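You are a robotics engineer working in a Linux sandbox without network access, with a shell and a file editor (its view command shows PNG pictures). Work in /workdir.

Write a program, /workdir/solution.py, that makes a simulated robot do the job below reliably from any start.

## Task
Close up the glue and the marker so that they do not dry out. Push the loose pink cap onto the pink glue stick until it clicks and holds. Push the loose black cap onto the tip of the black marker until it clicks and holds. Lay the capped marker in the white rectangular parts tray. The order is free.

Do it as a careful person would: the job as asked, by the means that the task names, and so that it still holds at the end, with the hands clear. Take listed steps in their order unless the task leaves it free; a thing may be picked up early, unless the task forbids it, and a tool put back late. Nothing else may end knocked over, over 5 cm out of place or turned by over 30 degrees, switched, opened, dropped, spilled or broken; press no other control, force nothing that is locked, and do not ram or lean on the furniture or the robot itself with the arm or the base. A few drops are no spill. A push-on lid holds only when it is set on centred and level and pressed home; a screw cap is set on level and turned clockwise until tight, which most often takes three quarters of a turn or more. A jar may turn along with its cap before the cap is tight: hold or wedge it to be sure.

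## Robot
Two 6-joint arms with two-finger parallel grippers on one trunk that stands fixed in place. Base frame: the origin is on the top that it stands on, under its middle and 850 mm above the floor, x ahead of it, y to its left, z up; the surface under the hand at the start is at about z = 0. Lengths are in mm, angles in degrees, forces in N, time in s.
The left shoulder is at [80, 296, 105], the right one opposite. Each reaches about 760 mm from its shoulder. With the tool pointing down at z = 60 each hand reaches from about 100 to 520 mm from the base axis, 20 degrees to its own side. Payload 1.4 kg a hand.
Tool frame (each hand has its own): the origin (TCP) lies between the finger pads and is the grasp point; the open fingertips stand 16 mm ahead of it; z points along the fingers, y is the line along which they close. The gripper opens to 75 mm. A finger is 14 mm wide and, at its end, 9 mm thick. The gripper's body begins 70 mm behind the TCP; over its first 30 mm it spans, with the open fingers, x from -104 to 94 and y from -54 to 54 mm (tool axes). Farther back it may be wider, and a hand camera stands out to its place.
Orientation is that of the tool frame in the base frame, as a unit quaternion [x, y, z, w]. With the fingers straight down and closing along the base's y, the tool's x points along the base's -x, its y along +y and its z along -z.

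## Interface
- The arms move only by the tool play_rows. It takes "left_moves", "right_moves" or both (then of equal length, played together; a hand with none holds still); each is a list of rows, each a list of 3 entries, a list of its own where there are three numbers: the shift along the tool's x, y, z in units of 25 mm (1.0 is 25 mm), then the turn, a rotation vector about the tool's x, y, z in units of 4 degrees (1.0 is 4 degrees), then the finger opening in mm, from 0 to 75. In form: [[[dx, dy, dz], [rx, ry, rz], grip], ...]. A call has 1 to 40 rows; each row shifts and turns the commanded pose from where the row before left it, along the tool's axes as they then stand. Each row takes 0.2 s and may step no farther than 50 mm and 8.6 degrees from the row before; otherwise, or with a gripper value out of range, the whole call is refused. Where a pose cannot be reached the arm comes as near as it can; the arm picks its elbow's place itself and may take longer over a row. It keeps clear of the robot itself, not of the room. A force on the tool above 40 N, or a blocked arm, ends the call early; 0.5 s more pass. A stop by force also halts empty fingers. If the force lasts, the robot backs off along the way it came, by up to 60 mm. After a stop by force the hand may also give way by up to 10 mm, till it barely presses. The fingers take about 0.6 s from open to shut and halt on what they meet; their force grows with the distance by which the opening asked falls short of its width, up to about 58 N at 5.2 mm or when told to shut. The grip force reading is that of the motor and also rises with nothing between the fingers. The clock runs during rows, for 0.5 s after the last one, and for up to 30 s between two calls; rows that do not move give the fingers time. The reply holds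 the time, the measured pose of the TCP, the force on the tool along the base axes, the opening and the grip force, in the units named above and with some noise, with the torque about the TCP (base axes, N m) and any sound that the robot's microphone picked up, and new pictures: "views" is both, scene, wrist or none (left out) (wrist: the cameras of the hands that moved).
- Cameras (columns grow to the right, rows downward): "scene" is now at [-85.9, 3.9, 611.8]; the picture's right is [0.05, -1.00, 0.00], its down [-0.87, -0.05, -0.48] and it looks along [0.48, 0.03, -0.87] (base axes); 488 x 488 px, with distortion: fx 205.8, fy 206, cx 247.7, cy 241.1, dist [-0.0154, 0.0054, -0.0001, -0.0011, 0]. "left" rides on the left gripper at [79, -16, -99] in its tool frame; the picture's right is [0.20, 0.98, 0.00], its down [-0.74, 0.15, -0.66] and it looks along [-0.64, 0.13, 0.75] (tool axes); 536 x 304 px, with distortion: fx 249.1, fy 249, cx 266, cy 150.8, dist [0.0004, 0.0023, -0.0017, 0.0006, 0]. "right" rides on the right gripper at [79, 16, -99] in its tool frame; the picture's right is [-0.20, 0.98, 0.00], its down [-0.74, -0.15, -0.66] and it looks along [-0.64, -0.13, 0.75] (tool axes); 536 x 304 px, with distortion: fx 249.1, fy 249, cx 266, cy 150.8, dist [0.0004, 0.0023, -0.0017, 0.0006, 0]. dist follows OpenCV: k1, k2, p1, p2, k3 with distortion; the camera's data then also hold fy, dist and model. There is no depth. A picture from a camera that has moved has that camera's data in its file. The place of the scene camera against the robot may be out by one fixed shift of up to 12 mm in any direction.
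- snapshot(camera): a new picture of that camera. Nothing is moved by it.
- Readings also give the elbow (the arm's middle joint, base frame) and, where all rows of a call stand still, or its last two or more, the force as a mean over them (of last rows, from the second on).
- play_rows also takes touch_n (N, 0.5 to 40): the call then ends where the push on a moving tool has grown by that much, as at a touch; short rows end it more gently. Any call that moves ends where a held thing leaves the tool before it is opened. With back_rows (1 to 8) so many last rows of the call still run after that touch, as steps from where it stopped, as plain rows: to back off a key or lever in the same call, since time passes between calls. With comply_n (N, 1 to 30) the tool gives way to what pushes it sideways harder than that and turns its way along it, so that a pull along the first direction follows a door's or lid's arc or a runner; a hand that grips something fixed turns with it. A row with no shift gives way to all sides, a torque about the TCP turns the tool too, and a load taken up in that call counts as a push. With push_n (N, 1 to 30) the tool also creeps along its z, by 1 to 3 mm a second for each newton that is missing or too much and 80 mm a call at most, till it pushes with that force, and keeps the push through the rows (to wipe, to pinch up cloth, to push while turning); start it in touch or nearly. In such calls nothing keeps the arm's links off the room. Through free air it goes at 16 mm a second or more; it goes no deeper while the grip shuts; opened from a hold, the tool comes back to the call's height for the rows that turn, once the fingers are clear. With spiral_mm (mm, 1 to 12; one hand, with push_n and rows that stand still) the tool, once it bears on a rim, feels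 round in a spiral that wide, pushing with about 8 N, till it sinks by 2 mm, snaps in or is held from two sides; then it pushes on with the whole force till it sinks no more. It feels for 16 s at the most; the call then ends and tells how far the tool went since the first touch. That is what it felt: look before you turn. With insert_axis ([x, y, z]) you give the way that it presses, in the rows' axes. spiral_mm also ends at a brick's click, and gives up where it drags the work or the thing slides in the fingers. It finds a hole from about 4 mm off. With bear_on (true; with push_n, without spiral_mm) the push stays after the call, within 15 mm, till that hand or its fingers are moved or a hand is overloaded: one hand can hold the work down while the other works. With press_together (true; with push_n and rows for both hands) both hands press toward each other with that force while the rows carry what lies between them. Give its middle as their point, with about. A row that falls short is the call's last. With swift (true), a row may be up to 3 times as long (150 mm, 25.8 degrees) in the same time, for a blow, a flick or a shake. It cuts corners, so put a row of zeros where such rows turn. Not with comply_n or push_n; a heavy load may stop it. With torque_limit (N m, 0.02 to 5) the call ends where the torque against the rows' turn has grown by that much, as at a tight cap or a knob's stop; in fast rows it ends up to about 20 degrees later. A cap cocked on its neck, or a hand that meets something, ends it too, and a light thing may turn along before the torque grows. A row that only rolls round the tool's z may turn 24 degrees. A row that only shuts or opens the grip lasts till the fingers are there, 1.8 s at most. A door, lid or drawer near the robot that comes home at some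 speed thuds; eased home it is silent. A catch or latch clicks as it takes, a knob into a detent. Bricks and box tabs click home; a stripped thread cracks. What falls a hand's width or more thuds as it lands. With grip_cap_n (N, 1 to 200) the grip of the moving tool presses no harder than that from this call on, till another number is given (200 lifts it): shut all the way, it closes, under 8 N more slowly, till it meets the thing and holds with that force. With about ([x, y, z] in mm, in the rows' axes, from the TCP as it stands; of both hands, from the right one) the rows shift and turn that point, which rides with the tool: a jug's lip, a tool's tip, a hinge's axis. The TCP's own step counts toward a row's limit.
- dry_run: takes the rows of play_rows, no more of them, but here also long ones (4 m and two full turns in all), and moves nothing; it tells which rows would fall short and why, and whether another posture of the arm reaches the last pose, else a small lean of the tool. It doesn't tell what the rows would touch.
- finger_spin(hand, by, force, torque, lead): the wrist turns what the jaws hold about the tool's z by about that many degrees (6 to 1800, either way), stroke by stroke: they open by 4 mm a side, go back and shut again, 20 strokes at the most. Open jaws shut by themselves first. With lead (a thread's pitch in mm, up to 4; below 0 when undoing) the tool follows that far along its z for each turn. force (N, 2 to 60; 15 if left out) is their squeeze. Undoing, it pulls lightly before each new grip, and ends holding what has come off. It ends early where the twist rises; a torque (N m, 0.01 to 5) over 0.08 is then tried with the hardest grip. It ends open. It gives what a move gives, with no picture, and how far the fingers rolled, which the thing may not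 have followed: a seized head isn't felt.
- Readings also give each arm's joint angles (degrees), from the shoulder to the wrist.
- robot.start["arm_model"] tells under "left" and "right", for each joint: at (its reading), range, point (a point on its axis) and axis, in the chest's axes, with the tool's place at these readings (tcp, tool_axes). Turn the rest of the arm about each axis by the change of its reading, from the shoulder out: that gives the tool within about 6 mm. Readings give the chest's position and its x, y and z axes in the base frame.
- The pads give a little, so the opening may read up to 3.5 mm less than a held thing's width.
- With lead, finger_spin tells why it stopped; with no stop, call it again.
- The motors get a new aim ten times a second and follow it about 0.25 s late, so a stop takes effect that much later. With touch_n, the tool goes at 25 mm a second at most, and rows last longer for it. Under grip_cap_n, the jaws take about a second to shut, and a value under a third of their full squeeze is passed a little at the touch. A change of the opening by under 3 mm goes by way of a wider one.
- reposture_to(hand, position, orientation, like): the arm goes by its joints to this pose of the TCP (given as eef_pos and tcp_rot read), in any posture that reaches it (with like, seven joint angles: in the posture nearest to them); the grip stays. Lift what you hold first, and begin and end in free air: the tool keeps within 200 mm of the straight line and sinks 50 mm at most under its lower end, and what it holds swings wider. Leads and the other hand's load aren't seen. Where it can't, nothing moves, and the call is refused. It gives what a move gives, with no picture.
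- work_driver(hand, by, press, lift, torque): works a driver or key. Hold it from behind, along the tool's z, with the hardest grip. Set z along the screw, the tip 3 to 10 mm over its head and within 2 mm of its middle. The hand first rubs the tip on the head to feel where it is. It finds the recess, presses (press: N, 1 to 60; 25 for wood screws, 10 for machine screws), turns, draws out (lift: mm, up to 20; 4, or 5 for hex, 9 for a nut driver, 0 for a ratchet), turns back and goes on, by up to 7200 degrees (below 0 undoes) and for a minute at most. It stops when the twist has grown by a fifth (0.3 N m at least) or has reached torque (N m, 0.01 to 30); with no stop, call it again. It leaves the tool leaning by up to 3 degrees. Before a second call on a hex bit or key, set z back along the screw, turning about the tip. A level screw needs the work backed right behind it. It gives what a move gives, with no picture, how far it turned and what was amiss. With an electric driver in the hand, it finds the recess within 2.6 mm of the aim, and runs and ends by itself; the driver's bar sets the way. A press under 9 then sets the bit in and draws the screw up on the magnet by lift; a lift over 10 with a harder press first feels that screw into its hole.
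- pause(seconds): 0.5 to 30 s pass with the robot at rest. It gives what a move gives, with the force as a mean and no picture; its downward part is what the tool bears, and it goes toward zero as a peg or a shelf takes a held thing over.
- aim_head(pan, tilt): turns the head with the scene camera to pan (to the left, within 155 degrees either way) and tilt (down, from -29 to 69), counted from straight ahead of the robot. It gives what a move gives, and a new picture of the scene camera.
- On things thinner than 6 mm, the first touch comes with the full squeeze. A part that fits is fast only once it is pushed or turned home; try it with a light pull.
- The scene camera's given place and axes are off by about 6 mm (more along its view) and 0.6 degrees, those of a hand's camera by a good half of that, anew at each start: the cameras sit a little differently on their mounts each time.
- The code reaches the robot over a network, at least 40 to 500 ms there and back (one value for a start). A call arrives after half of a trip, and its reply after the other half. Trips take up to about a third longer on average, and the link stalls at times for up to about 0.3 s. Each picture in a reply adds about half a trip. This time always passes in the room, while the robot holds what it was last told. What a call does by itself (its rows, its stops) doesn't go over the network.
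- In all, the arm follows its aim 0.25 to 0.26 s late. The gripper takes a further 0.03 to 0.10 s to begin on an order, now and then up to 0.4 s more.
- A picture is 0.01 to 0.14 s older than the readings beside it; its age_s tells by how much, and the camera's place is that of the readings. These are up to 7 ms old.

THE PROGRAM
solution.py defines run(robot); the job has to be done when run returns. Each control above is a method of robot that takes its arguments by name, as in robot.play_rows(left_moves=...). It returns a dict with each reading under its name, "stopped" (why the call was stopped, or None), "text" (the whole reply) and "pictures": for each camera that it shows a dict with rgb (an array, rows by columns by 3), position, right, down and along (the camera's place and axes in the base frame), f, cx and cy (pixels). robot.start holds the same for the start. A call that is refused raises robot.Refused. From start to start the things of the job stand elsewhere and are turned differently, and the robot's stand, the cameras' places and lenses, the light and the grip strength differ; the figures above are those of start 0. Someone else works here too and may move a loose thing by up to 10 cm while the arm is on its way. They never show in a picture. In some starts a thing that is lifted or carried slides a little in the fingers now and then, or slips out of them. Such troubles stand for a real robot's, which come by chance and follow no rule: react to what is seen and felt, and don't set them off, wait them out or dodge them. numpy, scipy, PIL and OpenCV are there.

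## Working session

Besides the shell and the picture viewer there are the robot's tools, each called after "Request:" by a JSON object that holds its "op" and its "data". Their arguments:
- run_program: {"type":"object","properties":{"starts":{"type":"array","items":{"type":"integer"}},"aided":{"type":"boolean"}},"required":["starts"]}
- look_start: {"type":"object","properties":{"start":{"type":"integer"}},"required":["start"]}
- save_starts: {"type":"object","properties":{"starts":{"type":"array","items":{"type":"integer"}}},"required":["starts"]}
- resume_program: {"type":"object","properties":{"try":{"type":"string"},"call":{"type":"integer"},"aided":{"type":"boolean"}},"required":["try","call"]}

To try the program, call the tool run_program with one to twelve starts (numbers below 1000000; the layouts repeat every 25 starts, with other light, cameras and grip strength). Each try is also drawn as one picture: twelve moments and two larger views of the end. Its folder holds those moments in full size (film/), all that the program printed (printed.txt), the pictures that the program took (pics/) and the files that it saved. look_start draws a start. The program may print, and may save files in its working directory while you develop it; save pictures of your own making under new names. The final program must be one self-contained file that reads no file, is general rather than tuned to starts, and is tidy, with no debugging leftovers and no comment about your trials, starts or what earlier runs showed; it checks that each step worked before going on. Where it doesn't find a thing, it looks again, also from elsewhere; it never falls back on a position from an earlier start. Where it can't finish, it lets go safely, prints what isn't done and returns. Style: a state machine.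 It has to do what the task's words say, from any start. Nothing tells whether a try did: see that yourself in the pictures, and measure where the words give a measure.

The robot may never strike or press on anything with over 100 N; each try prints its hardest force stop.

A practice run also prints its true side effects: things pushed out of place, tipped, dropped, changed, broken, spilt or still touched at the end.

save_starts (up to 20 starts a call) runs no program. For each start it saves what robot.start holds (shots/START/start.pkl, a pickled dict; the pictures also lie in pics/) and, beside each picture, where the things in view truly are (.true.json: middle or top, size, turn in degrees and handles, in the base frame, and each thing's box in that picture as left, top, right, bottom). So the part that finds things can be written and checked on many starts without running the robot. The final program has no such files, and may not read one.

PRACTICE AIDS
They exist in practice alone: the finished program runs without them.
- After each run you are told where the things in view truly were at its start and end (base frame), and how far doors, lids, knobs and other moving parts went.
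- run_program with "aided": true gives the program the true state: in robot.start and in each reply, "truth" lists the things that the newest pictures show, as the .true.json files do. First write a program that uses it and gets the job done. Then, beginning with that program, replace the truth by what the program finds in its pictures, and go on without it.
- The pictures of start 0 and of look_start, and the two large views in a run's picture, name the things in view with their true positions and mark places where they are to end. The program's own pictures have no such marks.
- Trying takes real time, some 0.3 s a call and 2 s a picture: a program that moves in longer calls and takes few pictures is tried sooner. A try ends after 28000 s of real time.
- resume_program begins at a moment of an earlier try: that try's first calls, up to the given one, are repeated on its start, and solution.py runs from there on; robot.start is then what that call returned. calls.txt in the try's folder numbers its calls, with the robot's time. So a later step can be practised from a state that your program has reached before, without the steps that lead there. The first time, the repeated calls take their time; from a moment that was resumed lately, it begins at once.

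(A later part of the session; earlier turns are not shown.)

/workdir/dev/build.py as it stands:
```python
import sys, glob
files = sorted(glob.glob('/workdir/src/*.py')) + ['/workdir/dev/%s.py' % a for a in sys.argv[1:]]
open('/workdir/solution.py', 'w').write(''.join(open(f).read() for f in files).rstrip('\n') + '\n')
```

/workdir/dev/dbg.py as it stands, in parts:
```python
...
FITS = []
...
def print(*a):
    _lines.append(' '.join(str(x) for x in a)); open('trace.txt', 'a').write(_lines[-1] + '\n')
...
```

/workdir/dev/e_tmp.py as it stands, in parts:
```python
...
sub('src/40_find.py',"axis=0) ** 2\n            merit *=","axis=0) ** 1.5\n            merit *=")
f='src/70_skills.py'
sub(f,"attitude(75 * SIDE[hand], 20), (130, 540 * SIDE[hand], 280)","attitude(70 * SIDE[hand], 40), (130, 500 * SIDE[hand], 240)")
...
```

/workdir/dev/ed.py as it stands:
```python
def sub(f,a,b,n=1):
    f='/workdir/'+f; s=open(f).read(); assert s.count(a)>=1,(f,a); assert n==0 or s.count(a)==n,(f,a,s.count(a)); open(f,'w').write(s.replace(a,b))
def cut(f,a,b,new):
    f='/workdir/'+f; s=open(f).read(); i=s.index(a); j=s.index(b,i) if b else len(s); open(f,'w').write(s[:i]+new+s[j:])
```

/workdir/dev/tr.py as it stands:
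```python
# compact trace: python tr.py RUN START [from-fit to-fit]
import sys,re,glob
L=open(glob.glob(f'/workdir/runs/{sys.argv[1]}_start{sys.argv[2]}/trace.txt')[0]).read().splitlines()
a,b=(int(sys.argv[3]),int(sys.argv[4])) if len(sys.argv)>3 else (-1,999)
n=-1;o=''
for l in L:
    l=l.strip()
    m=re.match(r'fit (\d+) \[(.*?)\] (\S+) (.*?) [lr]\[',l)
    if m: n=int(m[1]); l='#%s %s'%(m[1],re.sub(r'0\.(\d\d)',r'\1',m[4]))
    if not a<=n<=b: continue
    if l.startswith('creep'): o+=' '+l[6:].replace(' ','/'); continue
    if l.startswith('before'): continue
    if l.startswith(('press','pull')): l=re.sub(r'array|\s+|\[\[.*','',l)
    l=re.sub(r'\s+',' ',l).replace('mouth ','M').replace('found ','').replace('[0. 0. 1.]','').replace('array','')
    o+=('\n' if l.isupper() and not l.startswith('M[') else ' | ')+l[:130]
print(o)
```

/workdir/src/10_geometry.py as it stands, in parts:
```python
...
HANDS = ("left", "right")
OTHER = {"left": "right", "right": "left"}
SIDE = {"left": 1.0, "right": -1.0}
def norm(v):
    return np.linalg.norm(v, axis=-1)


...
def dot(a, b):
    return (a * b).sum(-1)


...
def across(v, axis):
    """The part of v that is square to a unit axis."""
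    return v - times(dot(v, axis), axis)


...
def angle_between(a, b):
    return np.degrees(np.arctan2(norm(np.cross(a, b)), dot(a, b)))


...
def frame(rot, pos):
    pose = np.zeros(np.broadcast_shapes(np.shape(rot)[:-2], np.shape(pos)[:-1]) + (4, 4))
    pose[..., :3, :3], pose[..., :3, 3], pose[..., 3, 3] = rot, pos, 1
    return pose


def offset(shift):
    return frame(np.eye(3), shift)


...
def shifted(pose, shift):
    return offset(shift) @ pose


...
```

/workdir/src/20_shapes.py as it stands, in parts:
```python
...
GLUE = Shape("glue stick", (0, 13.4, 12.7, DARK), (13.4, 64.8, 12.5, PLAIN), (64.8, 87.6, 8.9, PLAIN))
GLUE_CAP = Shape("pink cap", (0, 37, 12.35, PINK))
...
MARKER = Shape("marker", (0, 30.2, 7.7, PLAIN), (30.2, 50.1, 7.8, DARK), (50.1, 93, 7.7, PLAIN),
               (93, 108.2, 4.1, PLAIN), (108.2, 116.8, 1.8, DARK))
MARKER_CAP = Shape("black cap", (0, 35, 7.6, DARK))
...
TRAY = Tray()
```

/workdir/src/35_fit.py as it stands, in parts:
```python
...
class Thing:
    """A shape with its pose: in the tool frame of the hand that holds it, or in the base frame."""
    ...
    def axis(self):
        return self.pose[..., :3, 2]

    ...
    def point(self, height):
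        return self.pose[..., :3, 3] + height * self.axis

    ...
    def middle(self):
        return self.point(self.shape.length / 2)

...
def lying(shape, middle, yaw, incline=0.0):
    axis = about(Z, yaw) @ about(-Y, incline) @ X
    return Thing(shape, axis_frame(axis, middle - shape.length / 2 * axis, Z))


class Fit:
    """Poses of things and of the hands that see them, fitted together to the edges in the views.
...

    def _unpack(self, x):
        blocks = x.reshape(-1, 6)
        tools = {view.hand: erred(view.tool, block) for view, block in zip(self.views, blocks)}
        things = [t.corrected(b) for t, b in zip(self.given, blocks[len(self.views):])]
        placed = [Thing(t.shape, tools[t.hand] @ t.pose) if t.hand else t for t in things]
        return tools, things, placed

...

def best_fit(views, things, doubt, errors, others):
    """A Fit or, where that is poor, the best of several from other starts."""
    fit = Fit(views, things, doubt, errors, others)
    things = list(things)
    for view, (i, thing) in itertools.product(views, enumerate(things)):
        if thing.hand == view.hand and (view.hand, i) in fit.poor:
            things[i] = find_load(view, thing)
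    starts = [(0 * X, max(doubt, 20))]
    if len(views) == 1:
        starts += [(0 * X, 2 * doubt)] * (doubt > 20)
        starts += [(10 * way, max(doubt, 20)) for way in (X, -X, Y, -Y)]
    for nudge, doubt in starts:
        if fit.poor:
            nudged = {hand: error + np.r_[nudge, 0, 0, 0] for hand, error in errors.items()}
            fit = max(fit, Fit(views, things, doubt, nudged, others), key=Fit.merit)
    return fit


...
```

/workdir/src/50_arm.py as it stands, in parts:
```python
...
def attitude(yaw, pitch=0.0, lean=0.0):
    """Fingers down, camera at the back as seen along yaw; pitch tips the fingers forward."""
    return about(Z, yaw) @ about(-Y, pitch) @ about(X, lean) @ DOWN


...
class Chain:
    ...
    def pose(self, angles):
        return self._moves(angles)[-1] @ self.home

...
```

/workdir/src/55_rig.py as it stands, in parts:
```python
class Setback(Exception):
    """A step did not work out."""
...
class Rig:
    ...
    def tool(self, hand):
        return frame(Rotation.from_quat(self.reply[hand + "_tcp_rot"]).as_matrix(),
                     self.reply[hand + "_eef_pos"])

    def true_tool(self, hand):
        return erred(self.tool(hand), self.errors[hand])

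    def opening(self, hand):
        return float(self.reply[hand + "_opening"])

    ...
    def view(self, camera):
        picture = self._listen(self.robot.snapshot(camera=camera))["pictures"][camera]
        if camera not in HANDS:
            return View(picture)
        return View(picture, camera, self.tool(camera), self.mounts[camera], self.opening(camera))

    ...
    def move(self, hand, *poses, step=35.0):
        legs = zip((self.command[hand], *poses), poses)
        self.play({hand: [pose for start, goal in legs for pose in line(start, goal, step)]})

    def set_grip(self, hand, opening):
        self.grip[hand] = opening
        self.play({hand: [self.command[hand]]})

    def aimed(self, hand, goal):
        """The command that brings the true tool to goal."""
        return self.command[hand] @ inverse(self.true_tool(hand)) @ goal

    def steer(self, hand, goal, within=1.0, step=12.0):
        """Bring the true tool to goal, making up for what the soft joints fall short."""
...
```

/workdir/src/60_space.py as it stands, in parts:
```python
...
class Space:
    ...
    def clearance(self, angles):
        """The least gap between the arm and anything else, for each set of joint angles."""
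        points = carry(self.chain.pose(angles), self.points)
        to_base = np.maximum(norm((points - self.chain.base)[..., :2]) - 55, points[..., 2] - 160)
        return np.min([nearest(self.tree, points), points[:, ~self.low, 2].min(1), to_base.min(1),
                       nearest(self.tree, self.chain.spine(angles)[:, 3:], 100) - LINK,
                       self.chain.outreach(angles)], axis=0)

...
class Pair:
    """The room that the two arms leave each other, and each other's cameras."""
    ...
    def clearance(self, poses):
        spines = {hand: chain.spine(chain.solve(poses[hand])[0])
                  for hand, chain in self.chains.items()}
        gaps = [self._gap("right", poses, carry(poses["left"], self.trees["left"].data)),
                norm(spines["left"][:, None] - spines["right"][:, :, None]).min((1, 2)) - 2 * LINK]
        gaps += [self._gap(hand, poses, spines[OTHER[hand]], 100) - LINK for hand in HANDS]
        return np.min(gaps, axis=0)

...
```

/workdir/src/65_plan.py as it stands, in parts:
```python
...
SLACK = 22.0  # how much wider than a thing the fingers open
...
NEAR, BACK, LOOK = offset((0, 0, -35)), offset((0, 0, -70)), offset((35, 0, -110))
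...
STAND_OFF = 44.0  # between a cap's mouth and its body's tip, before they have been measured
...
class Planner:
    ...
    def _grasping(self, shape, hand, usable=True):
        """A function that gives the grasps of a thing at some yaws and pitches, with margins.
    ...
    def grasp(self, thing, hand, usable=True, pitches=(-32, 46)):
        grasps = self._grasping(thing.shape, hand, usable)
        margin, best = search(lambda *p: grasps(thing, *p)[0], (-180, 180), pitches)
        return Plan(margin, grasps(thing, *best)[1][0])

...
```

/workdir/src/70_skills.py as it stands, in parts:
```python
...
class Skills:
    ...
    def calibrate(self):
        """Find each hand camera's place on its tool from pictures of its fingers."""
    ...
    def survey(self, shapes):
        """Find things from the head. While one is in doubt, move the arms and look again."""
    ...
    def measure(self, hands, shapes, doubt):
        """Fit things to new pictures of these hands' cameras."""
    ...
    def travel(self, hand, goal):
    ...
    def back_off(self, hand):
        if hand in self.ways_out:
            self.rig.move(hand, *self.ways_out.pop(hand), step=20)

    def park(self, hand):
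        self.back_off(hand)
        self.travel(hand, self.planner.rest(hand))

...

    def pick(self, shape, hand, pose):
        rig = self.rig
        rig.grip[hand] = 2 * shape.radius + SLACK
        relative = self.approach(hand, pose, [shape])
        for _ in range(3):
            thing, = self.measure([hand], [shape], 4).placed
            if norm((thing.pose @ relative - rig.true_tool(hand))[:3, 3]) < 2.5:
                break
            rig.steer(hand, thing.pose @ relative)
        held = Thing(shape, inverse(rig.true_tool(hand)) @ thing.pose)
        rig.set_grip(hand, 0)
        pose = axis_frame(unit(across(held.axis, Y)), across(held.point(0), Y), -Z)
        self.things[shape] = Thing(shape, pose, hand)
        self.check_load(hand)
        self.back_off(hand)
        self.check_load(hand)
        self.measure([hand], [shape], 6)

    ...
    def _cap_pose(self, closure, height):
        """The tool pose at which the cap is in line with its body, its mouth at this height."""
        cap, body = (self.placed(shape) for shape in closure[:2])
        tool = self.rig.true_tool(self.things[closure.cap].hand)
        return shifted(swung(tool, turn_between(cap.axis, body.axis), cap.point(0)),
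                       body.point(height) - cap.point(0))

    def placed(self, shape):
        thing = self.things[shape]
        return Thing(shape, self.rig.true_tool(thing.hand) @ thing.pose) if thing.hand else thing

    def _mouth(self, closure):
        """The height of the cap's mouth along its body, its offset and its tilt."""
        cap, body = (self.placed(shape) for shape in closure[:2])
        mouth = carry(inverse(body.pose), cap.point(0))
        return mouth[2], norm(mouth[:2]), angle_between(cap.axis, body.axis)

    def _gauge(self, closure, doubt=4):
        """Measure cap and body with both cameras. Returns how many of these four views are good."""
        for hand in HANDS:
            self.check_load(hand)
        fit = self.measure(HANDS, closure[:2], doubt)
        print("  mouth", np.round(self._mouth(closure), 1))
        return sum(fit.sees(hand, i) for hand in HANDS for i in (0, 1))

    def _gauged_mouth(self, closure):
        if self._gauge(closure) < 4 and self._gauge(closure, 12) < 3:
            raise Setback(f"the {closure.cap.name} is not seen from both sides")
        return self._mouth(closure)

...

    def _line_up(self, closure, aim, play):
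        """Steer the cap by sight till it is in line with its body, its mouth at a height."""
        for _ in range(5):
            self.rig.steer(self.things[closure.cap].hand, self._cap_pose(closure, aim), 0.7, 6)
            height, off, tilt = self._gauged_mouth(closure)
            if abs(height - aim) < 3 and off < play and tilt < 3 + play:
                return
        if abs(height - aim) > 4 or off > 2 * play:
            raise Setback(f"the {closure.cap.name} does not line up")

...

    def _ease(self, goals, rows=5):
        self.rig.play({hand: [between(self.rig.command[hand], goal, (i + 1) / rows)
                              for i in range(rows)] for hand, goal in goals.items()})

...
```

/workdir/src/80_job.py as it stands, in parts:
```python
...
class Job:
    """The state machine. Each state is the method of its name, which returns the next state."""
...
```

```bash
cd /workdir/dev; python - <<'E'
from ed import *
f='src/70_skills.py'
sub(f,'''    def pick(self, shape, hand, pose):
''','''    def examine(self, shape, hand, pose):
        """See from close by how a cap stands or lies. Returns whether one of its ends showed."""
        rig, place = self.rig, self.things[shape].middle * (1, 1, 0)
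        rig.grip[hand] = 2 * shape.radius + SLACK
        self.park(OTHER[hand])
        self.travel(hand, pose @ LOOK)
        self.things[shape] = find_posture(rig.view(hand), shape, place)
        cap, = self.measure([hand], [shape], 30).things
        self.ways_out[hand] = [rig.command[hand]]
        rig.steer(hand, shifted(pose, cap.middle * (1, 1, 0) - place) @ NEAR, within=2, step=25)
        fit = self.measure([hand], [shape], 7)
        self.back_off(hand)
        cap = fit.turned_cap()
        self.things[shape] = cap or self.things[shape]
        return cap is not None

    def pick(self, shape, hand, pose):
''')
sub('src/35_fit.py','''def best_fit(''','''def find_posture(view, shape, place):
    """How a thing stands or lies that is near a place on the table."""
    postures = [Thing(shape, offset(place))]
    postures += [lying(shape, place + shape.radius * Z, yaw) for yaw in range(0, 180, 30)]
    return max((Fit([view], [posture], 40, {view.hand: np.zeros(6)}) for posture in postures),
               key=Fit.merit).things[0]


def best_fit(''')
sub('src/35_fit.py','''    def _unpack(self''','''    def turned_cap(self):
        return self.things[0]

    def _unpack(self''')
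cut(f,'    def _mouth(self','    def _gauge(self','''    def _mouth(self, closure):
        """The height of the cap's mouth along its body, its shift off the axis and its tilt."""
        cap, body = (self.placed(shape) for shape in closure[:2])
        shift = cap.point(0) - body.point(0)
        return shift @ body.axis, across(shift, body.axis), angle_between(cap.axis, body.axis)

''')
sub(f,'''print("  mouth", np.round(self._mouth(closure), 1))''','''m = self._mouth(closure); print("  mouth", np.round([m[0], norm(m[1]), m[2]], 1))''')
cut(f,'    def _line_up','    def _ease','''    def _check_room(self, closure):
        """Make sure that the hands will not touch, as they do once a load has slid too far."""
        rig, hand = self.rig, self.things[closure.cap].hand
        poses = {hand: self._cap_pose(closure, closure.seat), OTHER[hand]: rig.true_tool(OTHER[hand])}
        pair = Pair(rig, {side: rig.opening(side) for side in HANDS})
        if pair.clearance({side: pose[None] for side, pose in poses.items()}) < 6:
            raise Setback("the hands are in each other's way")

    def _line_up(self, closure, aim, play):
        """Steer the cap by sight till it is in line with its body, its mouth at a height."""
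        for _ in range(5):
            self._check_room(closure)
            self.rig.steer(self.things[closure.cap].hand, self._cap_pose(closure, aim), 0.7, 6)
            height, off, tilt = self._gauged_mouth(closure)
            if abs(height - aim) < 3 and norm(off) < play and tilt < 3 + play:
                return
        if abs(height - aim) > 4 or norm(off) > 2 * play:
            raise Setback(f"the {closure.cap.name} does not line up")

    def _nudge(self, closure, height, lead):
        hand = self.things[closure.cap].hand
        self.rig.move(hand, self.rig.aimed(hand, shifted(self._cap_pose(closure, height), lead)))

    def _creep(self, closure, aim, lead=0 * Z):
        """Slide the cap, led off the axis by a shift, in short steps to a height or to a jam."""
        asked = self._mouth(closure)[0]
        for _ in range(20):
            height, off, _ = self._mouth(closure)
            print("  creep", round(height, 1), round(norm(off - lead), 1))
            if height < aim + 1 or height > asked + 4.5:
                break
            step = 0 if norm(off - lead) > closure.play and 1 < height - closure.gate < 3 else 2
            self._nudge(closure, height - step, lead)
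            asked -= step
        return self._gauged_mouth(closure)[0]

    def slide_on(self, closure):
        """Bring the cap in line with its body and slide it on, nearly to its seat.

        A cap that catches on the neck's end is drawn back and led the other way next time. On a
        body that is held, and so cannot topple, it is first edged toward the middle.
        """
        hand, tip, past = self.things[closure.cap].hand, closure.body.length, closure.gate - 2.5
        self.ways_out[hand] = [self.rig.aimed(hand, self._cap_pose(closure, tip + STAND_OFF))]
        self.rig.clicked, lead = False, 0 * Z
        self._line_up(closure, tip + 14, 3.0)
        for _ in range(5):
            self._line_up(closure, tip + 6, 1.5)
            if self._creep(closure, closure.gate + 4) > closure.gate + 7.5:
                break
            height = self._creep(closure, closure.gate - 6, lead)
            miss = self._mouth(closure)[1]
            for _ in range(4 * bool(self.things[closure.body].hand)):
                if height > past:
                    self._nudge(closure, height - 0.5, -0.4 * self._mouth(closure)[1])
                    height = self._gauged_mouth(closure)[0]
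            if height <= past:
                self._creep(closure, closure.seat + 4)
                return
            lead = (0.5 * lead - 0.7 * miss).clip(-2, 2)
        raise Setback(f"the {closure.cap.name} does not go on")

''')
E
cat > e8.py <<'E'

def run(robot):
    job = Job(robot); S = job.skills; rig = S.rig; P = job.planner
    rng = np.random.default_rng(int(abs(robot.start['left_eef_pos'][0]) * 10))
    S.calibrate(); S.survey([TRAY, GLUE, MARKER, GLUE_CAP, MARKER_CAP])
    for shape, spot in ((GLUE_CAP, (230, -90)), (MARKER_CAP, (230, 40))) * 2:
        try:
            p, hand = max(((P.grasp(S.things[shape], h, False, (5, 40)), h) for h in HANDS), key=lambda e: e[0].margin)
            print('plan', shape.name, hand, round(p.margin, 2))
            if p.margin < .3: continue
            S.pick(shape, hand, p.pose)
            g = S.things[GLUE].middle
            spot = np.array(spot) + (0, 70) * (np.hypot(*(g[:2] - spot)) < 70)
            S.travel(hand, frame(attitude(-30 * SIDE[hand], rng.uniform(5, 50), rng.uniform(-15, 15)), (*spot, rng.uniform(110, 170))))
            print('drop from', rig.tool(hand)[:3, 3])
            rig.set_grip(hand, 60); del S.things[shape]; S.park(hand)
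            S.survey([shape]); print('truth', [(t['centre'], t['size']) for t in robot.snapshot(camera='scene')['truth'] if t['name'] == {GLUE_CAP: 'glue cap', MARKER_CAP: 'marker cap'}[shape]])
            seen = []
            for hand, k in itertools.product(HANDS[::-1], range(3)):
                cap = S.things[shape]
                g = P._grasping(shape, hand, False)
                yaw, pitch = rng.uniform(-180, 180, 300), rng.uniform(10, 40, 300)
                m, poses = g(cap, yaw, pitch)
                for q in seen: m[dot(poses[:, :3, 1], q[:3, 1]) > (0 if not cap.upright else -2)] = -9
                if m.max() > .2:
                    seen.append(poses[m.argmax()]); S.examine(shape, hand, seen[-1]); cap = S.things[shape]
                    print('examined', len(FITS) - 1, shape.name, cap.middle.round(), cap.axis.round(1))
            for h in HANDS: S.park(h)
        except Setback as e:
            print('setback', e)
            try:
                for h in HANDS: S.park(h)
                S.survey([s for s in (GLUE_CAP, MARKER_CAP)])
            except Setback as e: print('again', e); return
E
python build.py dbg e8
```

```text
(no output)
```

Request:
{"op": "run_program", "data": {"starts": [2,6,11,15], "aided": true}}

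```text
start 2: the program crashed; ended at 45 s after 27 calls; force stops 0; side effects: glue stick/cap is still touched; picture: runs/019_start2/film.png
truly, at the start (base frame, mm): glue stick middle [291.0, 39.0, 44.0], turned 74.0 degrees; marker middle [290.0, 129.0, 8.0], turned 0.0 degrees; piece tray top [497.0, 194.0, 4.0], turned -6.0 degrees; marker cap middle [320.0, 191.0, 18.0], turned -90.0 degrees; coffee spoon middle [445.0, 343.0, 93.0], turned -111.0 degrees; suction tool middle [525.0, -358.0, 60.0], turned -152.0 degrees; puzzle tray middle [497.0, 194.0, 6.0], turned -6.0 degrees; cup lid middle [457.0, 390.0, 120.0], turned -100.0 degrees; stepped puzzle piece middle [411.0, -162.0, 3.0], turned -174.0 degrees; lid stopper middle [438.0, 398.0, 132.0], turned to 0.0 degrees (shut 0.0, open 80.0); cup middle [452.0, 382.0, 76.0], turned -100.0 degrees; cup pallet middle [250.0, -355.0, 25.0], turned -90.0 degrees; puzzle tile middle [435.0, -109.0, 3.0], turned -84.0 degrees; lid stopper middle [555.0, 379.0, 132.0], turned to 0.0 degrees (shut 0.0, open 80.0); glue cap middle [270.0, -140.0, 19.0], turned -90.0 degrees; cup lid middle [570.0, 393.0, 120.0], turned -54.0 degrees
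truly, at the end (base frame, mm): glue stick middle [291.0, 39.0, 44.0], turned 74.0 degrees; marker middle [290.0, 129.0, 8.0], turned 0.0 degrees; glue cap middle [244.0, -42.0, 77.0], turned -90.0 degrees; cup pallet middle [250.0, -355.0, 25.0], turned -90.0 degrees; L-shaped puzzle piece middle [399.0, -64.0, 3.0], turned -172.0 degrees; puzzle tile middle [435.0, -109.0, 3.0], turned -84.0 degrees; stepped puzzle piece middle [411.0, -162.0, 3.0], turned -174.0 degrees; marker cap middle [320.0, 191.0, 18.0], turned -90.0 degrees; suction tool middle [525.0, -358.0, 60.0], turned -152.0 degrees; puzzle bar middle [579.0, -38.0, 3.0], turned -178.0 degrees; puzzle tray middle [497.0, 194.0, 6.0], turned -6.0 degrees; puzzle bar middle [588.0, -146.0, 3.0], turned -176.0 degrees; coffee spoon middle [445.0, 343.0, 93.0], turned -111.0 degrees
truly, parts that move: lid stopper turns from 0 (shut) to 80 (open) degrees: 0 at the start, 0 to 0 on the way, 0 at the end; lid stopper turns from 0 (shut) to 80 (open) degrees: 0 at the start, 0 to 0 on the way, 0 at the end; lid stopper turns from 0 (shut) to 80 (open) degrees: 0 at the start, 0 to 0 on the way, 0 at the end
Traceback (most recent call last):
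  File "solution.py", line 1941, in run
    spot = np.array(spot) + (0, 70) * (np.hypot(*(g[:2] - spot)) < 70)
                            ~~~~~~~~^~~~~~~~~~~~~~~~~~~~~~~~~~~~~~~~~~
TypeError: can't multiply sequence by non-int of type 'numpy.bool'

start 6: the program crashed; ended at 42 s after 26 calls; force stops 0; side effects: glue stick/cap is still touched; picture: runs/019_start6/film.png
truly, at the start (base frame, mm): glue stick middle [303.0, -30.0, 44.0], turned -14.0 degrees; marker middle [290.0, 129.0, 8.0], turned 0.0 degrees; piece tray top [554.0, 145.0, 4.0], turned -100.0 degrees; coffee spoon middle [445.0, 343.0, 93.0], turned -111.0 degrees; marker cap middle [320.0, 191.0, 18.0], turned -90.0 degrees; suction tool middle [525.0, -358.0, 60.0], turned -152.0 degrees; cup lid middle [457.0, 390.0, 120.0], turned -100.0 degrees; stepped puzzle piece middle [411.0, -162.0, 3.0], turned -174.0 degrees; lid stopper middle [438.0, 398.0, 132.0], turned to 0.0 degrees (shut 0.0, open 80.0); cup middle [452.0, 382.0, 76.0], turned -100.0 degrees; cup pallet middle [250.0, -355.0, 25.0], turned -90.0 degrees; puzzle tray middle [554.0, 145.0, 6.0], turned -100.0 degrees; puzzle tile middle [435.0, -109.0, 3.0], turned -84.0 degrees; lid stopper middle [555.0, 379.0, 132.0], turned to 0.0 degrees (shut 0.0, open 80.0); glue cap middle [270.0, -140.0, 19.0], turned -90.0 degrees; coffee spoon middle [596.0, 352.0, 93.0], turned -67.0 degrees
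truly, at the end (base frame, mm): glue stick middle [303.0, -30.0, 44.0], turned -14.0 degrees; piece tray top [554.0, 145.0, 4.0], turned -100.0 degrees; glue cap middle [196.0, -91.0, 77.0], turned -96.0 degrees; cup pallet middle [250.0, -355.0, 25.0], turned -90.0 degrees; L-shaped puzzle piece middle [399.0, -64.0, 3.0], turned -172.0 degrees; stepped puzzle piece middle [411.0, -162.0, 3.0], turned -174.0 degrees; puzzle tile middle [435.0, -109.0, 3.0], turned -84.0 degrees; suction tool middle [525.0, -358.0, 60.0], turned -152.0 degrees; puzzle bar middle [579.0, -38.0, 3.0], turned -178.0 degrees; puzzle bar middle [588.0, -146.0, 3.0], turned -176.0 degrees; puzzle tray middle [554.0, 145.0, 6.0], turned -100.0 degrees
truly, parts that move: lid stopper turns from 0 (shut) to 80 (open) degrees: 0 at the start, 0 to 0 on the way, 0 at the end; lid stopper turns from 0 (shut) to 80 (open) degrees: 0 at the start, 0 to 0 on the way, 0 at the end; lid stopper turns from 0 (shut) to 80 (open) degrees: 0 at the start, 0 to 0 on the way, 0 at the end
Traceback (most recent call last):
  File "solution.py", line 1941, in run
    spot = np.array(spot) + (0, 70) * (np.hypot(*(g[:2] - spot)) < 70)
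                            ~~~~~~~~^~~~~~~~~~~~~~~~~~~~~~~~~~~~~~~~~~
TypeError: can't multiply sequence by non-int of type 'numpy.bool'

start 11: the program crashed; ended at 34 s after 24 calls; force stops 0; side effects: glue stick/cap is still touched; picture: runs/019_start11/film.png
truly, at the start (base frame, mm): glue stick middle [157.0, -8.0, 44.0], turned 27.0 degrees; marker middle [290.0, 79.0, 8.0], turned 0.0 degrees; piece tray top [557.0, 88.0, 6.0], turned 28.0 degrees; coffee spoon middle [445.0, 293.0, 93.0], turned -111.0 degrees; lid stopper middle [438.0, 348.0, 132.0], turned to 0.0 degrees (shut 0.0, open 80.0); cup lid middle [457.0, 340.0, 120.0], turned -100.0 degrees; cup middle [452.0, 332.0, 76.0], turned -100.0 degrees; stepped puzzle piece middle [411.0, -212.0, 3.0], turned -174.0 degrees; cup lid middle [451.0, 444.0, 120.0], turned 141.0 degrees; lid stopper middle [555.0, 329.0, 132.0], turned to 0.0 degrees (shut 0.0, open 80.0); cup middle [446.0, 452.0, 76.0], turned 141.0 degrees; lid stopper middle [460.0, 463.0, 132.0], turned to 0.0 degrees (shut 0.0, open 80.0); cup lid middle [570.0, 343.0, 120.0], turned -54.0 degrees; suction tool middle [525.0, -408.0, 60.0], turned -152.0 degrees; coffee spoon middle [416.0, 477.0, 93.0], turned 128.0 degrees; cup pallet middle [510.0, 394.0, 26.0], turned -90.0 degrees
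truly, at the end (base frame, mm): glue stick middle [157.0, -8.0, 44.0], turned 27.0 degrees; piece tray top [557.0, 88.0, 6.0], turned 28.0 degrees; glue cap middle [173.0, -140.0, 82.0], turned -68.0 degrees; cup pallet middle [250.0, -405.0, 25.0], turned -90.0 degrees; L-shaped puzzle piece middle [399.0, -114.0, 3.0], turned -172.0 degrees; stepped puzzle piece middle [411.0, -212.0, 3.0], turned -174.0 degrees; puzzle tile middle [435.0, -159.0, 3.0], turned -84.0 degrees; suction tool middle [525.0, -408.0, 60.0], turned -152.0 degrees; puzzle bar middle [579.0, -88.0, 3.0], turned -178.0 degrees; puzzle bar middle [588.0, -196.0, 3.0], turned -176.0 degrees
truly, parts that move: lid stopper turns from 0 (shut) to 80 (open) degrees: 0 at the start, 0 to 0 on the way, 0 at the end; lid stopper turns from 0 (shut) to 80 (open) degrees: 0 at the start, 0 to 0 on the way, 0 at the end; lid stopper turns from 0 (shut) to 80 (open) degrees: 0 at the start, 0 to 0 on the way, 0 at the end; lid stopper turns from 0 (shut) to 80 (open) degrees: 0 at the start, 0 to 0 on the way, 0 at the end
Traceback (most recent call last):
  File "solution.py", line 1941, in run
    spot = np.array(spot) + (0, 70) * (np.hypot(*(g[:2] - spot)) < 70)
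                            ~~~~~~~~^~~~~~~~~~~~~~~~~~~~~~~~~~~~~~~~~~
TypeError: can't multiply sequence by non-int of type 'numpy.bool'

start 15: the program crashed; ended at 28 s after 19 calls; force stops 0; side effects: glue stick/cap is still touched; picture: runs/019_start15/film.png
truly, at the start (base frame, mm): glue stick middle [348.0, -103.0, 44.0], turned -15.0 degrees; marker middle [290.0, 129.0, 8.0], turned 0.0 degrees; piece tray top [517.0, 140.0, 4.0], turned 30.0 degrees; coffee spoon middle [445.0, 343.0, 93.0], turned -111.0 degrees; marker cap middle [320.0, 191.0, 18.0], turned -90.0 degrees; suction tool middle [525.0, -358.0, 60.0], turned -152.0 degrees; cup lid middle [457.0, 390.0, 120.0], turned -100.0 degrees; lid stopper middle [438.0, 398.0, 132.0], turned to 0.0 degrees (shut 0.0, open 80.0); stepped puzzle piece middle [411.0, -162.0, 3.0], turned -174.0 degrees; cup middle [452.0, 382.0, 76.0], turned -100.0 degrees; cup pallet middle [250.0, -355.0, 25.0], turned -90.0 degrees; puzzle tray middle [517.0, 140.0, 6.0], turned 30.0 degrees; lid stopper middle [555.0, 379.0, 132.0], turned to 0.0 degrees (shut 0.0, open 80.0); puzzle tile middle [435.0, -109.0, 3.0], turned -84.0 degrees; glue cap middle [270.0, -140.0, 19.0], turned -90.0 degrees; coffee spoon middle [596.0, 352.0, 93.0], turned -67.0 degrees
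truly, at the end (base frame, mm): glue stick middle [348.0, -103.0, 44.0], turned -15.0 degrees; piece tray top [517.0, 140.0, 4.0], turned 30.0 degrees; glue cap middle [211.0, -68.0, 77.0], turned -115.0 degrees; cup pallet middle [250.0, -355.0, 25.0], turned -90.0 degrees; L-shaped puzzle piece middle [399.0, -64.0, 3.0], turned -172.0 degrees; stepped puzzle piece middle [411.0, -162.0, 3.0], turned -174.0 degrees; puzzle tile middle [435.0, -109.0, 3.0], turned -84.0 degrees; suction tool middle [525.0, -358.0, 60.0], turned -152.0 degrees; puzzle bar middle [579.0, -38.0, 3.0], turned -178.0 degrees; puzzle tray middle [517.0, 140.0, 6.0], turned 30.0 degrees; puzzle bar middle [588.0, -146.0, 3.0], turned -176.0 degrees
truly, parts that move: lid stopper turns from 0 (shut) to 80 (open) degrees: 0 at the start, 0 to 0 on the way, 0 at the end; lid stopper turns from 0 (shut) to 80 (open) degrees: 0 at the start, 0 to 0 on the way, 0 at the end; lid stopper turns from 0 (shut) to 80 (open) degrees: 0 at the start, 0 to 0 on the way, 0 at the end
Traceback (most recent call last):
  File "solution.py", line 1941, in run
    spot = np.array(spot) + (0, 70) * (np.hypot(*(g[:2] - spot)) < 70)
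                            ~~~~~~~~^~~~~~~~~~~~~~~~~~~~~~~~~~~~~~~~~~
TypeError: can't multiply sequence by non-int of type 'numpy.bool'
```

```bash
cd /workdir/dev; sed -i 's/+ (0, 70) \* (np.hypot/+ np.array((0, 80)) * (np.hypot/' e8.py; python build.py dbg e8
```

```text
(no output)
```

Request:
{"op": "run_program", "data": {"starts": [2,6,11,15], "aided": true}}

```text
start 2: the program ran to its end; ended at 321 s after 133 calls; force stops 0; side effects: none; picture: runs/020_start2/film.png
truly, at the start (base frame, mm): glue stick middle [291.0, 39.0, 44.0], turned 74.0 degrees; marker middle [290.0, 129.0, 8.0], turned 0.0 degrees; piece tray top [497.0, 194.0, 4.0], turned -6.0 degrees; marker cap middle [320.0, 191.0, 18.0], turned -90.0 degrees; coffee spoon middle [445.0, 343.0, 93.0], turned -111.0 degrees; suction tool middle [525.0, -358.0, 60.0], turned -152.0 degrees; puzzle tray middle [497.0, 194.0, 6.0], turned -6.0 degrees; cup lid middle [457.0, 390.0, 120.0], turned -100.0 degrees; stepped puzzle piece middle [411.0, -162.0, 3.0], turned -174.0 degrees; lid stopper middle [438.0, 398.0, 132.0], turned to 0.0 degrees (shut 0.0, open 80.0); cup middle [452.0, 382.0, 76.0], turned -100.0 degrees; cup pallet middle [250.0, -355.0, 25.0], turned -90.0 degrees; puzzle tile middle [435.0, -109.0, 3.0], turned -84.0 degrees; lid stopper middle [555.0, 379.0, 132.0], turned to 0.0 degrees (shut 0.0, open 80.0); glue cap middle [270.0, -140.0, 19.0], turned -90.0 degrees; cup lid middle [570.0, 393.0, 120.0], turned -54.0 degrees
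truly, at the end (base frame, mm): glue stick middle [291.0, 39.0, 44.0], turned 74.0 degrees; marker middle [314.0, 129.0, 8.0], turned -179.0 degrees; piece tray top [497.0, 194.0, 4.0], turned -6.0 degrees; cup pallet middle [250.0, -355.0, 25.0], turned -90.0 degrees; coffee spoon middle [445.0, 343.0, 93.0], turned -111.0 degrees; lid stopper middle [438.0, 398.0, 132.0], turned to 0.0 degrees (shut 0.0, open 80.0); cup lid middle [457.0, 390.0, 120.0], turned -100.0 degrees; glue cap middle [230.0, -130.0, 12.0], turned 27.0 degrees; cup middle [452.0, 382.0, 76.0], turned -100.0 degrees; cup lid middle [451.0, 494.0, 120.0], turned 141.0 degrees; stepped puzzle piece middle [411.0, -162.0, 3.0], turned -174.0 degrees; lid stopper middle [460.0, 513.0, 132.0], turned to 0.0 degrees (shut 0.0, open 80.0); suction tool middle [525.0, -358.0, 60.0], turned -152.0 degrees; lid stopper middle [555.0, 379.0, 132.0], turned to 0.0 degrees (shut 0.0, open 80.0); puzzle tile middle [435.0, -109.0, 3.0], turned -84.0 degrees; cup pallet middle [510.0, 444.0, 26.0], turned -90.0 degrees
truly, parts that move: lid stopper turns from 0 (shut) to 80 (open) degrees: 0 at the start, 0 to 0 on the way, 0 at the end; lid stopper turns from 0 (shut) to 80 (open) degrees: 0 at the start, 0 to 0 on the way, 0 at the end; lid stopper turns from 0 (shut) to 80 (open) degrees: 0 at the start, 0 to 0 on the way, 0 at the end; lid stopper turns from 0 (shut) to 80 (open) degrees: 0 at the start, 0 to 0 on the way, 0 at the end

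start 6: the program ran to its end; ended at 78 s after 35 calls; force stops 0; side effects: glue stick/cap is still touched; picture: runs/020_start6/film.png
truly, at the start (base frame, mm): glue stick middle [303.0, -30.0, 44.0], turned -14.0 degrees; marker middle [290.0, 129.0, 8.0], turned 0.0 degrees; piece tray top [554.0, 145.0, 4.0], turned -100.0 degrees; coffee spoon middle [445.0, 343.0, 93.0], turned -111.0 degrees; marker cap middle [320.0, 191.0, 18.0], turned -90.0 degrees; suction tool middle [525.0, -358.0, 60.0], turned -152.0 degrees; cup lid middle [457.0, 390.0, 120.0], turned -100.0 degrees; stepped puzzle piece middle [411.0, -162.0, 3.0], turned -174.0 degrees; lid stopper middle [438.0, 398.0, 132.0], turned to 0.0 degrees (shut 0.0, open 80.0); cup middle [452.0, 382.0, 76.0], turned -100.0 degrees; cup pallet middle [250.0, -355.0, 25.0], turned -90.0 degrees; puzzle tray middle [554.0, 145.0, 6.0], turned -100.0 degrees; puzzle tile middle [435.0, -109.0, 3.0], turned -84.0 degrees; lid stopper middle [555.0, 379.0, 132.0], turned to 0.0 degrees (shut 0.0, open 80.0); glue cap middle [270.0, -140.0, 19.0], turned -90.0 degrees; coffee spoon middle [596.0, 352.0, 93.0], turned -67.0 degrees
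truly, at the end (base frame, mm): glue stick middle [303.0, -30.0, 44.0], turned -14.0 degrees; marker middle [290.0, 129.0, 8.0], turned 0.0 degrees; piece tray top [554.0, 145.0, 4.0], turned -100.0 degrees; glue cap middle [228.0, 158.0, 183.0], turned -99.0 degrees; marker cap middle [320.0, 191.0, 18.0], turned -90.0 degrees; cup pallet middle [250.0, -355.0, 25.0], turned -90.0 degrees; stepped puzzle piece middle [411.0, -162.0, 3.0], turned -174.0 degrees; L-shaped puzzle piece middle [399.0, -64.0, 3.0], turned -172.0 degrees; puzzle tile middle [435.0, -109.0, 3.0], turned -84.0 degrees; coffee spoon middle [445.0, 343.0, 93.0], turned -111.0 degrees; lid stopper middle [438.0, 398.0, 132.0], turned to 0.0 degrees (shut 0.0, open 80.0); cup lid middle [457.0, 390.0, 120.0], turned -100.0 degrees; cup middle [452.0, 382.0, 76.0], turned -100.0 degrees; suction tool middle [525.0, -358.0, 60.0], turned -152.0 degrees; puzzle tray middle [554.0, 145.0, 6.0], turned -100.0 degrees; puzzle bar middle [588.0, -146.0, 3.0], turned -176.0 degrees
truly, parts that move: lid stopper turns from 0 (shut) to 80 (open) degrees: 0 at the start, 0 to 0 on the way, 0 at the end; lid stopper turns from 0 (shut) to 80 (open) degrees: 0 at the start, 0 to 0 on the way, 0 at the end; lid stopper turns from 0 (shut) to 80 (open) degrees: 0 at the start, 0 to 0 on the way, 0 at the end; lid stopper turns from 0 (shut) to 80 (open) degrees: 0 at the start, 0 to 0 on the way, 0 at the end

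start 11: the program ran to its end; ended at 73 s after 38 calls; force stops 0; side effects: glue stick/cap is still touched; picture: runs/020_start11/film.png
truly, at the start (base frame, mm): glue stick middle [157.0, -8.0, 44.0], turned 27.0 degrees; marker middle [290.0, 79.0, 8.0], turned 0.0 degrees; piece tray top [557.0, 88.0, 6.0], turned 28.0 degrees; coffee spoon middle [445.0, 293.0, 93.0], turned -111.0 degrees; lid stopper middle [438.0, 348.0, 132.0], turned to 0.0 degrees (shut 0.0, open 80.0); cup lid middle [457.0, 340.0, 120.0], turned -100.0 degrees; cup middle [452.0, 332.0, 76.0], turned -100.0 degrees; stepped puzzle piece middle [411.0, -212.0, 3.0], turned -174.0 degrees; cup lid middle [451.0, 444.0, 120.0], turned 141.0 degrees; lid stopper middle [555.0, 329.0, 132.0], turned to 0.0 degrees (shut 0.0, open 80.0); cup middle [446.0, 452.0, 76.0], turned 141.0 degrees; lid stopper middle [460.0, 463.0, 132.0], turned to 0.0 degrees (shut 0.0, open 80.0); cup lid middle [570.0, 343.0, 120.0], turned -54.0 degrees; suction tool middle [525.0, -408.0, 60.0], turned -152.0 degrees; coffee spoon middle [416.0, 477.0, 93.0], turned 128.0 degrees; cup pallet middle [510.0, 394.0, 26.0], turned -90.0 degrees
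truly, at the end (base frame, mm): glue stick middle [157.0, -8.0, 44.0], turned 27.0 degrees; marker middle [290.0, 79.0, 8.0], turned 0.0 degrees; piece tray top [557.0, 88.0, 6.0], turned 28.0 degrees; glue cap middle [225.0, 147.0, 185.0], turned -112.0 degrees; marker cap middle [320.0, 141.0, 18.0], turned -90.0 degrees; L-shaped puzzle piece middle [399.0, -114.0, 3.0], turned -172.0 degrees; stepped puzzle piece middle [411.0, -212.0, 3.0], turned -174.0 degrees; coffee spoon middle [445.0, 293.0, 93.0], turned -111.0 degrees; puzzle tile middle [435.0, -159.0, 3.0], turned -84.0 degrees; cup pallet middle [250.0, -405.0, 25.0], turned -90.0 degrees; cup lid middle [457.0, 340.0, 120.0], turned -100.0 degrees; cup middle [452.0, 332.0, 76.0], turned -100.0 degrees; cup lid middle [451.0, 444.0, 120.0], turned 141.0 degrees; lid stopper middle [555.0, 329.0, 132.0], turned to 0.0 degrees (shut 0.0, open 80.0); coffee spoon middle [416.0, 477.0, 93.0], turned 128.0 degrees; puzzle tray middle [557.0, 88.0, 8.0], turned 28.0 degrees
truly, parts that move: lid stopper turns from 0 (shut) to 80 (open) degrees: 0 at the start, 0 to 0 on the way, 0 at the end; lid stopper turns from 0 (shut) to 80 (open) degrees: 0 at the start, 0 to 0 on the way, 0 at the end; lid stopper turns from 0 (shut) to 80 (open) degrees: 0 at the start, 0 to 0 on the way, 0 at the end; lid stopper turns from 0 (shut) to 80 (open) degrees: 0 at the start, 0 to 0 on the way, 0 at the end

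start 15: the program ran to its end; ended at 171 s after 76 calls; force stops 0; side effects: none; picture: runs/020_start15/film.png
truly, at the start (base frame, mm): glue stick middle [348.0, -103.0, 44.0], turned -15.0 degrees; marker middle [290.0, 129.0, 8.0], turned 0.0 degrees; piece tray top [517.0, 140.0, 4.0], turned 30.0 degrees; coffee spoon middle [445.0, 343.0, 93.0], turned -111.0 degrees; marker cap middle [320.0, 191.0, 18.0], turned -90.0 degrees; suction tool middle [525.0, -358.0, 60.0], turned -152.0 degrees; cup lid middle [457.0, 390.0, 120.0], turned -100.0 degrees; lid stopper middle [438.0, 398.0, 132.0], turned to 0.0 degrees (shut 0.0, open 80.0); stepped puzzle piece middle [411.0, -162.0, 3.0], turned -174.0 degrees; cup middle [452.0, 382.0, 76.0], turned -100.0 degrees; cup pallet middle [250.0, -355.0, 25.0], turned -90.0 degrees; puzzle tray middle [517.0, 140.0, 6.0], turned 30.0 degrees; lid stopper middle [555.0, 379.0, 132.0], turned to 0.0 degrees (shut 0.0, open 80.0); puzzle tile middle [435.0, -109.0, 3.0], turned -84.0 degrees; glue cap middle [270.0, -140.0, 19.0], turned -90.0 degrees; coffee spoon middle [596.0, 352.0, 93.0], turned -67.0 degrees
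truly, at the end (base frame, mm): glue stick middle [348.0, -103.0, 44.0], turned -15.0 degrees; marker middle [290.0, 129.0, 8.0], turned 0.0 degrees; piece tray top [517.0, 140.0, 4.0], turned 30.0 degrees; cup pallet middle [250.0, -355.0, 25.0], turned -90.0 degrees; marker cap middle [328.0, 245.0, 7.0], turned -67.0 degrees; lid stopper middle [438.0, 398.0, 132.0], turned to 0.0 degrees (shut 0.0, open 80.0); coffee spoon middle [445.0, 343.0, 93.0], turned -111.0 degrees; cup lid middle [457.0, 390.0, 120.0], turned -100.0 degrees; cup middle [452.0, 382.0, 76.0], turned -100.0 degrees; cup lid middle [451.0, 494.0, 120.0], turned 141.0 degrees; stepped puzzle piece middle [411.0, -162.0, 3.0], turned -174.0 degrees; lid stopper middle [460.0, 513.0, 132.0], turned to 0.0 degrees (shut 0.0, open 80.0); cup middle [446.0, 502.0, 76.0], turned 141.0 degrees; suction tool middle [525.0, -358.0, 60.0], turned -152.0 degrees; glue cap middle [81.0, -74.0, 12.0], turned -129.0 degrees; lid stopper middle [555.0, 379.0, 132.0], turned to 0.0 degrees (shut 0.0, open 80.0)
truly, parts that move: lid stopper turns from 0 (shut) to 80 (open) degrees: 0 at the start, 0 to 0 on the way, 0 at the end; lid stopper turns from 0 (shut) to 80 (open) degrees: 0 at the start, 0 to 0 on the way, 0 at the end; lid stopper turns from 0 (shut) to 80 (open) degrees: 0 at the start, 0 to 0 on the way, 0 at the end
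```

```bash
cd /workdir; for s in 2 6 11 15; do echo "== $s"; python dev/tr.py 020 $s | cut -c1-4200; done
```

```text
== 2
 | mount left 0.91 | mount right 0.95 | scene [('tray', 0.97, [495.0, 195.0, 6.0], [0.0, 0.0, 1.0]), ('pink cap', 0.92, [272.0, -138.0, 18.0], [0.0, 0.0, 1.0]), ('black c | plan pink cap left 0.75 | #0 l0:1.00/76 | #1 l0:1.00/76 | #2 l0:92/70 | #3 l0:98/45 | drop from [230.6 -89.9 126.3] | scene [('pink cap', 0.69, [157.0, -96.0, 18.0], [0.0, 0.0, 1.0])] | truth [([154.0, -98.0, 19.0], [25.0, 25.0, 37.0])] | #4 r0:1.00/76 | #5 r0:34/26 | #6 r0:36/27 | #7 r0:30/23 | #8 r0:74/56 | #9 r0:76/58 | #10 r0:32/24 | #11 r0:1.00/76 | #12 r0:09/7 | #13 r0:93/71 | examined 13 pink cap [153. -88. 19.] [-0. -0. 1.] | plan black cap left 0.75 | #14 l0:1.00/60 | #15 l0:97/58 | #16 l0:85/51 | #17 l0:77/44 | #18 l0:80/37 | drop from [230.6 120.8 156.5] | ! 112.9 None ['heard: thud'] | scene [('black cap', 0.87, [241.0, 62.0, 18.0], [0.0, 0.0, 1.0])] | truth [([246.0, 59.0, 7.0], [19.0, 16.0, 35.0])] | #19 r0:16/5 | #20 r0:97/58 | #21 r0:30/18 | #22 r0:35/21 | #23 r0:38/23 | #24 r0:47/28 | #25 r0:97/58 | #26 r0:97/58 | #27 r0:1.00/60 | examined 27 black cap [242. 72. 8.] [ 1. -0.2 -0. ] | plan pink cap left 0.75 | #28 l0:1.00/76 | #29 l0:1.00/76 | #30 l0:95/72 | #31 l0:50/38 | #32 l0:76/58 | #33 l0:1.00/46 | drop from [230. -88. 133.4] | scene [('pink cap', 0.81, [235.0, -135.0, 18.0], [0.0, 0.0, 1.0])] | truth [([230.0, -130.0, 12.0], [25.0, 25.0, 37.0])] | #34 r0:30/23 | #35 r0:43/33 | #36 r0:82/62 | #37 r0:86/65 | #38 r0:95/72 | #39 r0:1.00/76 | #40 r0:53/40 | #41 r0:97/74 | #42 r0:97/74 | examined 42 pink cap [ 227. -125. 12.] [-0.3 0.9 0. ] | #43 r0:74/56 | #44 r0:33/25 | #45 r0:33/24 | #46 r0:1.00/76 | #47 r0:1.00/76 | #48 r0:1.00/76 | #49 r0:1.00/76 | #50 r0:1.00/76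 | #51 r0:1.00/76 | examined 51 pink cap [ 226. -118. 12.] [-0.3 0.9 -0. ] | plan black cap left 0.6 | #52 l0:97/58 | #53 l0:82/49 | #54 l0:78/47 | #55 l0:82/49 | #56 l0:78/47 | #57 l0:88/35 | drop from [231.1 119.7 141.6] | ! 275.1 None ['heard: thud'] | scene [('black cap', 0.75, [359.0, -15.0, 8.0], [0.2, -1.0, 0.0])] | truth [] | #58 r0:62/37 | #59 r0:35/16 | #60 r0:36/18 | #61 r0:75/45 | #62 r0:73/44 | #63 r0:73/44 | #64 r0:34/18 | #65 r0:73/44 | #66 r0:80/48 | examined 66 black cap [360. -10. 8.] [-0.2 1. -0. ] | #67 l0:78/47 | #68 l0:53/32 | #69 l0:33/17 | #70 l0:19/11 | #71 l0:87/52 | #72 l0:87/52 | #73 l0:73/44 | #74 l0:83/50 | #75 l0:98/59 | examined 75 black cap [361. -17. 8.] [-0.2 1. 0. ]
== 6
 | mount left 0.87 | mount right 0.94 | scene [('tray', 1.01, [552.0, 138.0, 6.0], [0.0, 0.0, 1.0]), ('black cap', 0.95, [325.0, 186.0, 18.0], [0.0, 0.0, 1.0]), ('pink ca | plan pink cap left 0.75 | #0 l0:1.00/76 | #1 l0:1.00/76 | #2 l0:89/68 | #3 l0:95/72 | #4 l0:85/39 | setback a move ended early (out of reach) | scene [('black cap', 1.06, [325.0, 186.0, 18.0], [0.0, 0.0, 1.0])] | scene [('black cap', 1.06, [325.0, 186.0, 18.0], [0.0, 0.0, 1.0])] | scene [('black cap', 1.06, [325.0, 186.0, 18.0], [0.0, 0.0, 1.0])] | left [('black cap', 1.06, [325.0, 186.0, 18.0], [0.0, 0.0, 1.0])] | right [('black cap', 1.06, [325.0, 186.0, 18.0], [0.0, 0.0, 1.0])] | again the pink cap is nowhere to be seen
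== 11
 | mount left 0.88 | mount right 0.95 | scene [('tray', 0.92, [558.0, 96.0, 6.0], [0.0, 0.0, 1.0]), ('black cap', 0.92, [328.0, 149.0, 18.0], [0.0, 0.0, 1.0]), ('pink cap | plan pink cap left 0.75 | #0 l0:1.00/76 | #1 l0:1.00/76 | #2 l0:89/68 | #3 l0:1.00/76 | #4 l0:51/39 | #5 l0:53/40 | #6 l0:97/74 | #7 l0:75/33 | setback a move ended early (out of reach) | scene [('black cap', 1.02, [328.0, 149.0, 18.0], [0.0, 0.0, 1.0])] | scene [('black cap', 1.02, [328.0, 149.0, 18.0], [0.0, 0.0, 1.0])] | scene [('black cap', 1.02, [328.0, 149.0, 18.0], [0.0, 0.0, 1.0])] | left [('black cap', 1.02, [328.0, 149.0, 18.0], [0.0, 0.0, 1.0])] | right [('black cap', 1.02, [328.0, 149.0, 18.0], [0.0, 0.0, 1.0])] | again the pink cap is nowhere to be seen
== 15
 | mount left 0.9 | mount right 0.86 | scene [('tray', 1.05, [516.0, 138.0, 6.0], [0.0, 0.0, 1.0]), ('black cap', 1.02, [326.0, 189.0, 18.0], [0.0, 0.0, 1.0]), ('pink ca | plan pink cap left 0.75 | #0 l0:1.00/76 | #1 l0:1.00/76 | #2 l0:71/54 | #3 l0:92/46 | drop from [231.1 -89.8 155. ] | ! 33.6 None ['heard: thud'] | scene [('pink cap', 0.95, [92.0, -85.0, 18.0], [0.0, 0.0, 1.0])] | truth [([81.0, -74.0, 12.0], [25.0, 25.0, 37.0])] | #4 r0:33/25 | #5 r0:1.00/76 | #6 r0:36/27 | #7 r0:33/25 | #8 r0:96/73 | #9 r0:1.00/76 | #10 r0:1.00/76 | #11 r0:1.00/76 | #12 r0:91/69 | examined 12 pink cap [ 88. -80. 12.] [ 0.8 -0.6 -0. ] | #13 r0:74/56 | #14 r0:1.00/76 | #15 r0:37/28 | #16 r0:47/30 | #17 r0:1.00/76 | #18 r0:1.00/76 | #19 r0:1.00/76 | #20 r0:1.00/76 | #21 r0:1.00/76 | examined 21 pink cap [ 82. -76. 12.] [ 0.8 -0.6 0. ] | plan black cap left 0.75 | #22 l0:1.00/60 | #23 l0:98/59 | #24 l0:58/35 | #25 l0:79/41 | #26 l0:71/39 | #27 l0:79/38 | setback the black cap is not in the left hand | scene [('pink cap', 0.96, [84.0, -80.0, 12.0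], [0.8, -0.6, 0.0]), ('black cap', 0.95, [321.0, 237.0, 18.0], [0.0, 0.0, 1.0])] | plan pink cap right 0.94 | #28 r0:1.00/76 | #29 r0:1.00/76 | #30 r0:80/61 | #31 r0:83/63 | setback a move ended early (out of reach) | scene [('black cap', 1.04, [321.0, 237.0, 18.0], [0.0, 0.0, 1.0]), ('pink cap', 0.96, [84.0, -80.0, 12.0], [0.8, -0.6, 0.0])] | plan black cap left 0.75 | #32 l0:32/19 | #33 l0:32/19 | #34 l0:00/0 | #35 l0:33/20 | #36 l0:32/19 | #37 l0:33/20 | #38 l0:32/19 | setback the black cap is not where it was expected | scene [('pink cap', 0.95, [84.0, -81.0, 12.0], [0.8, -0.6, 0.0]), ('black cap', 0.85, [329.0, 241.0, 8.0], [-0.9, -0.4, -0.0])]
```

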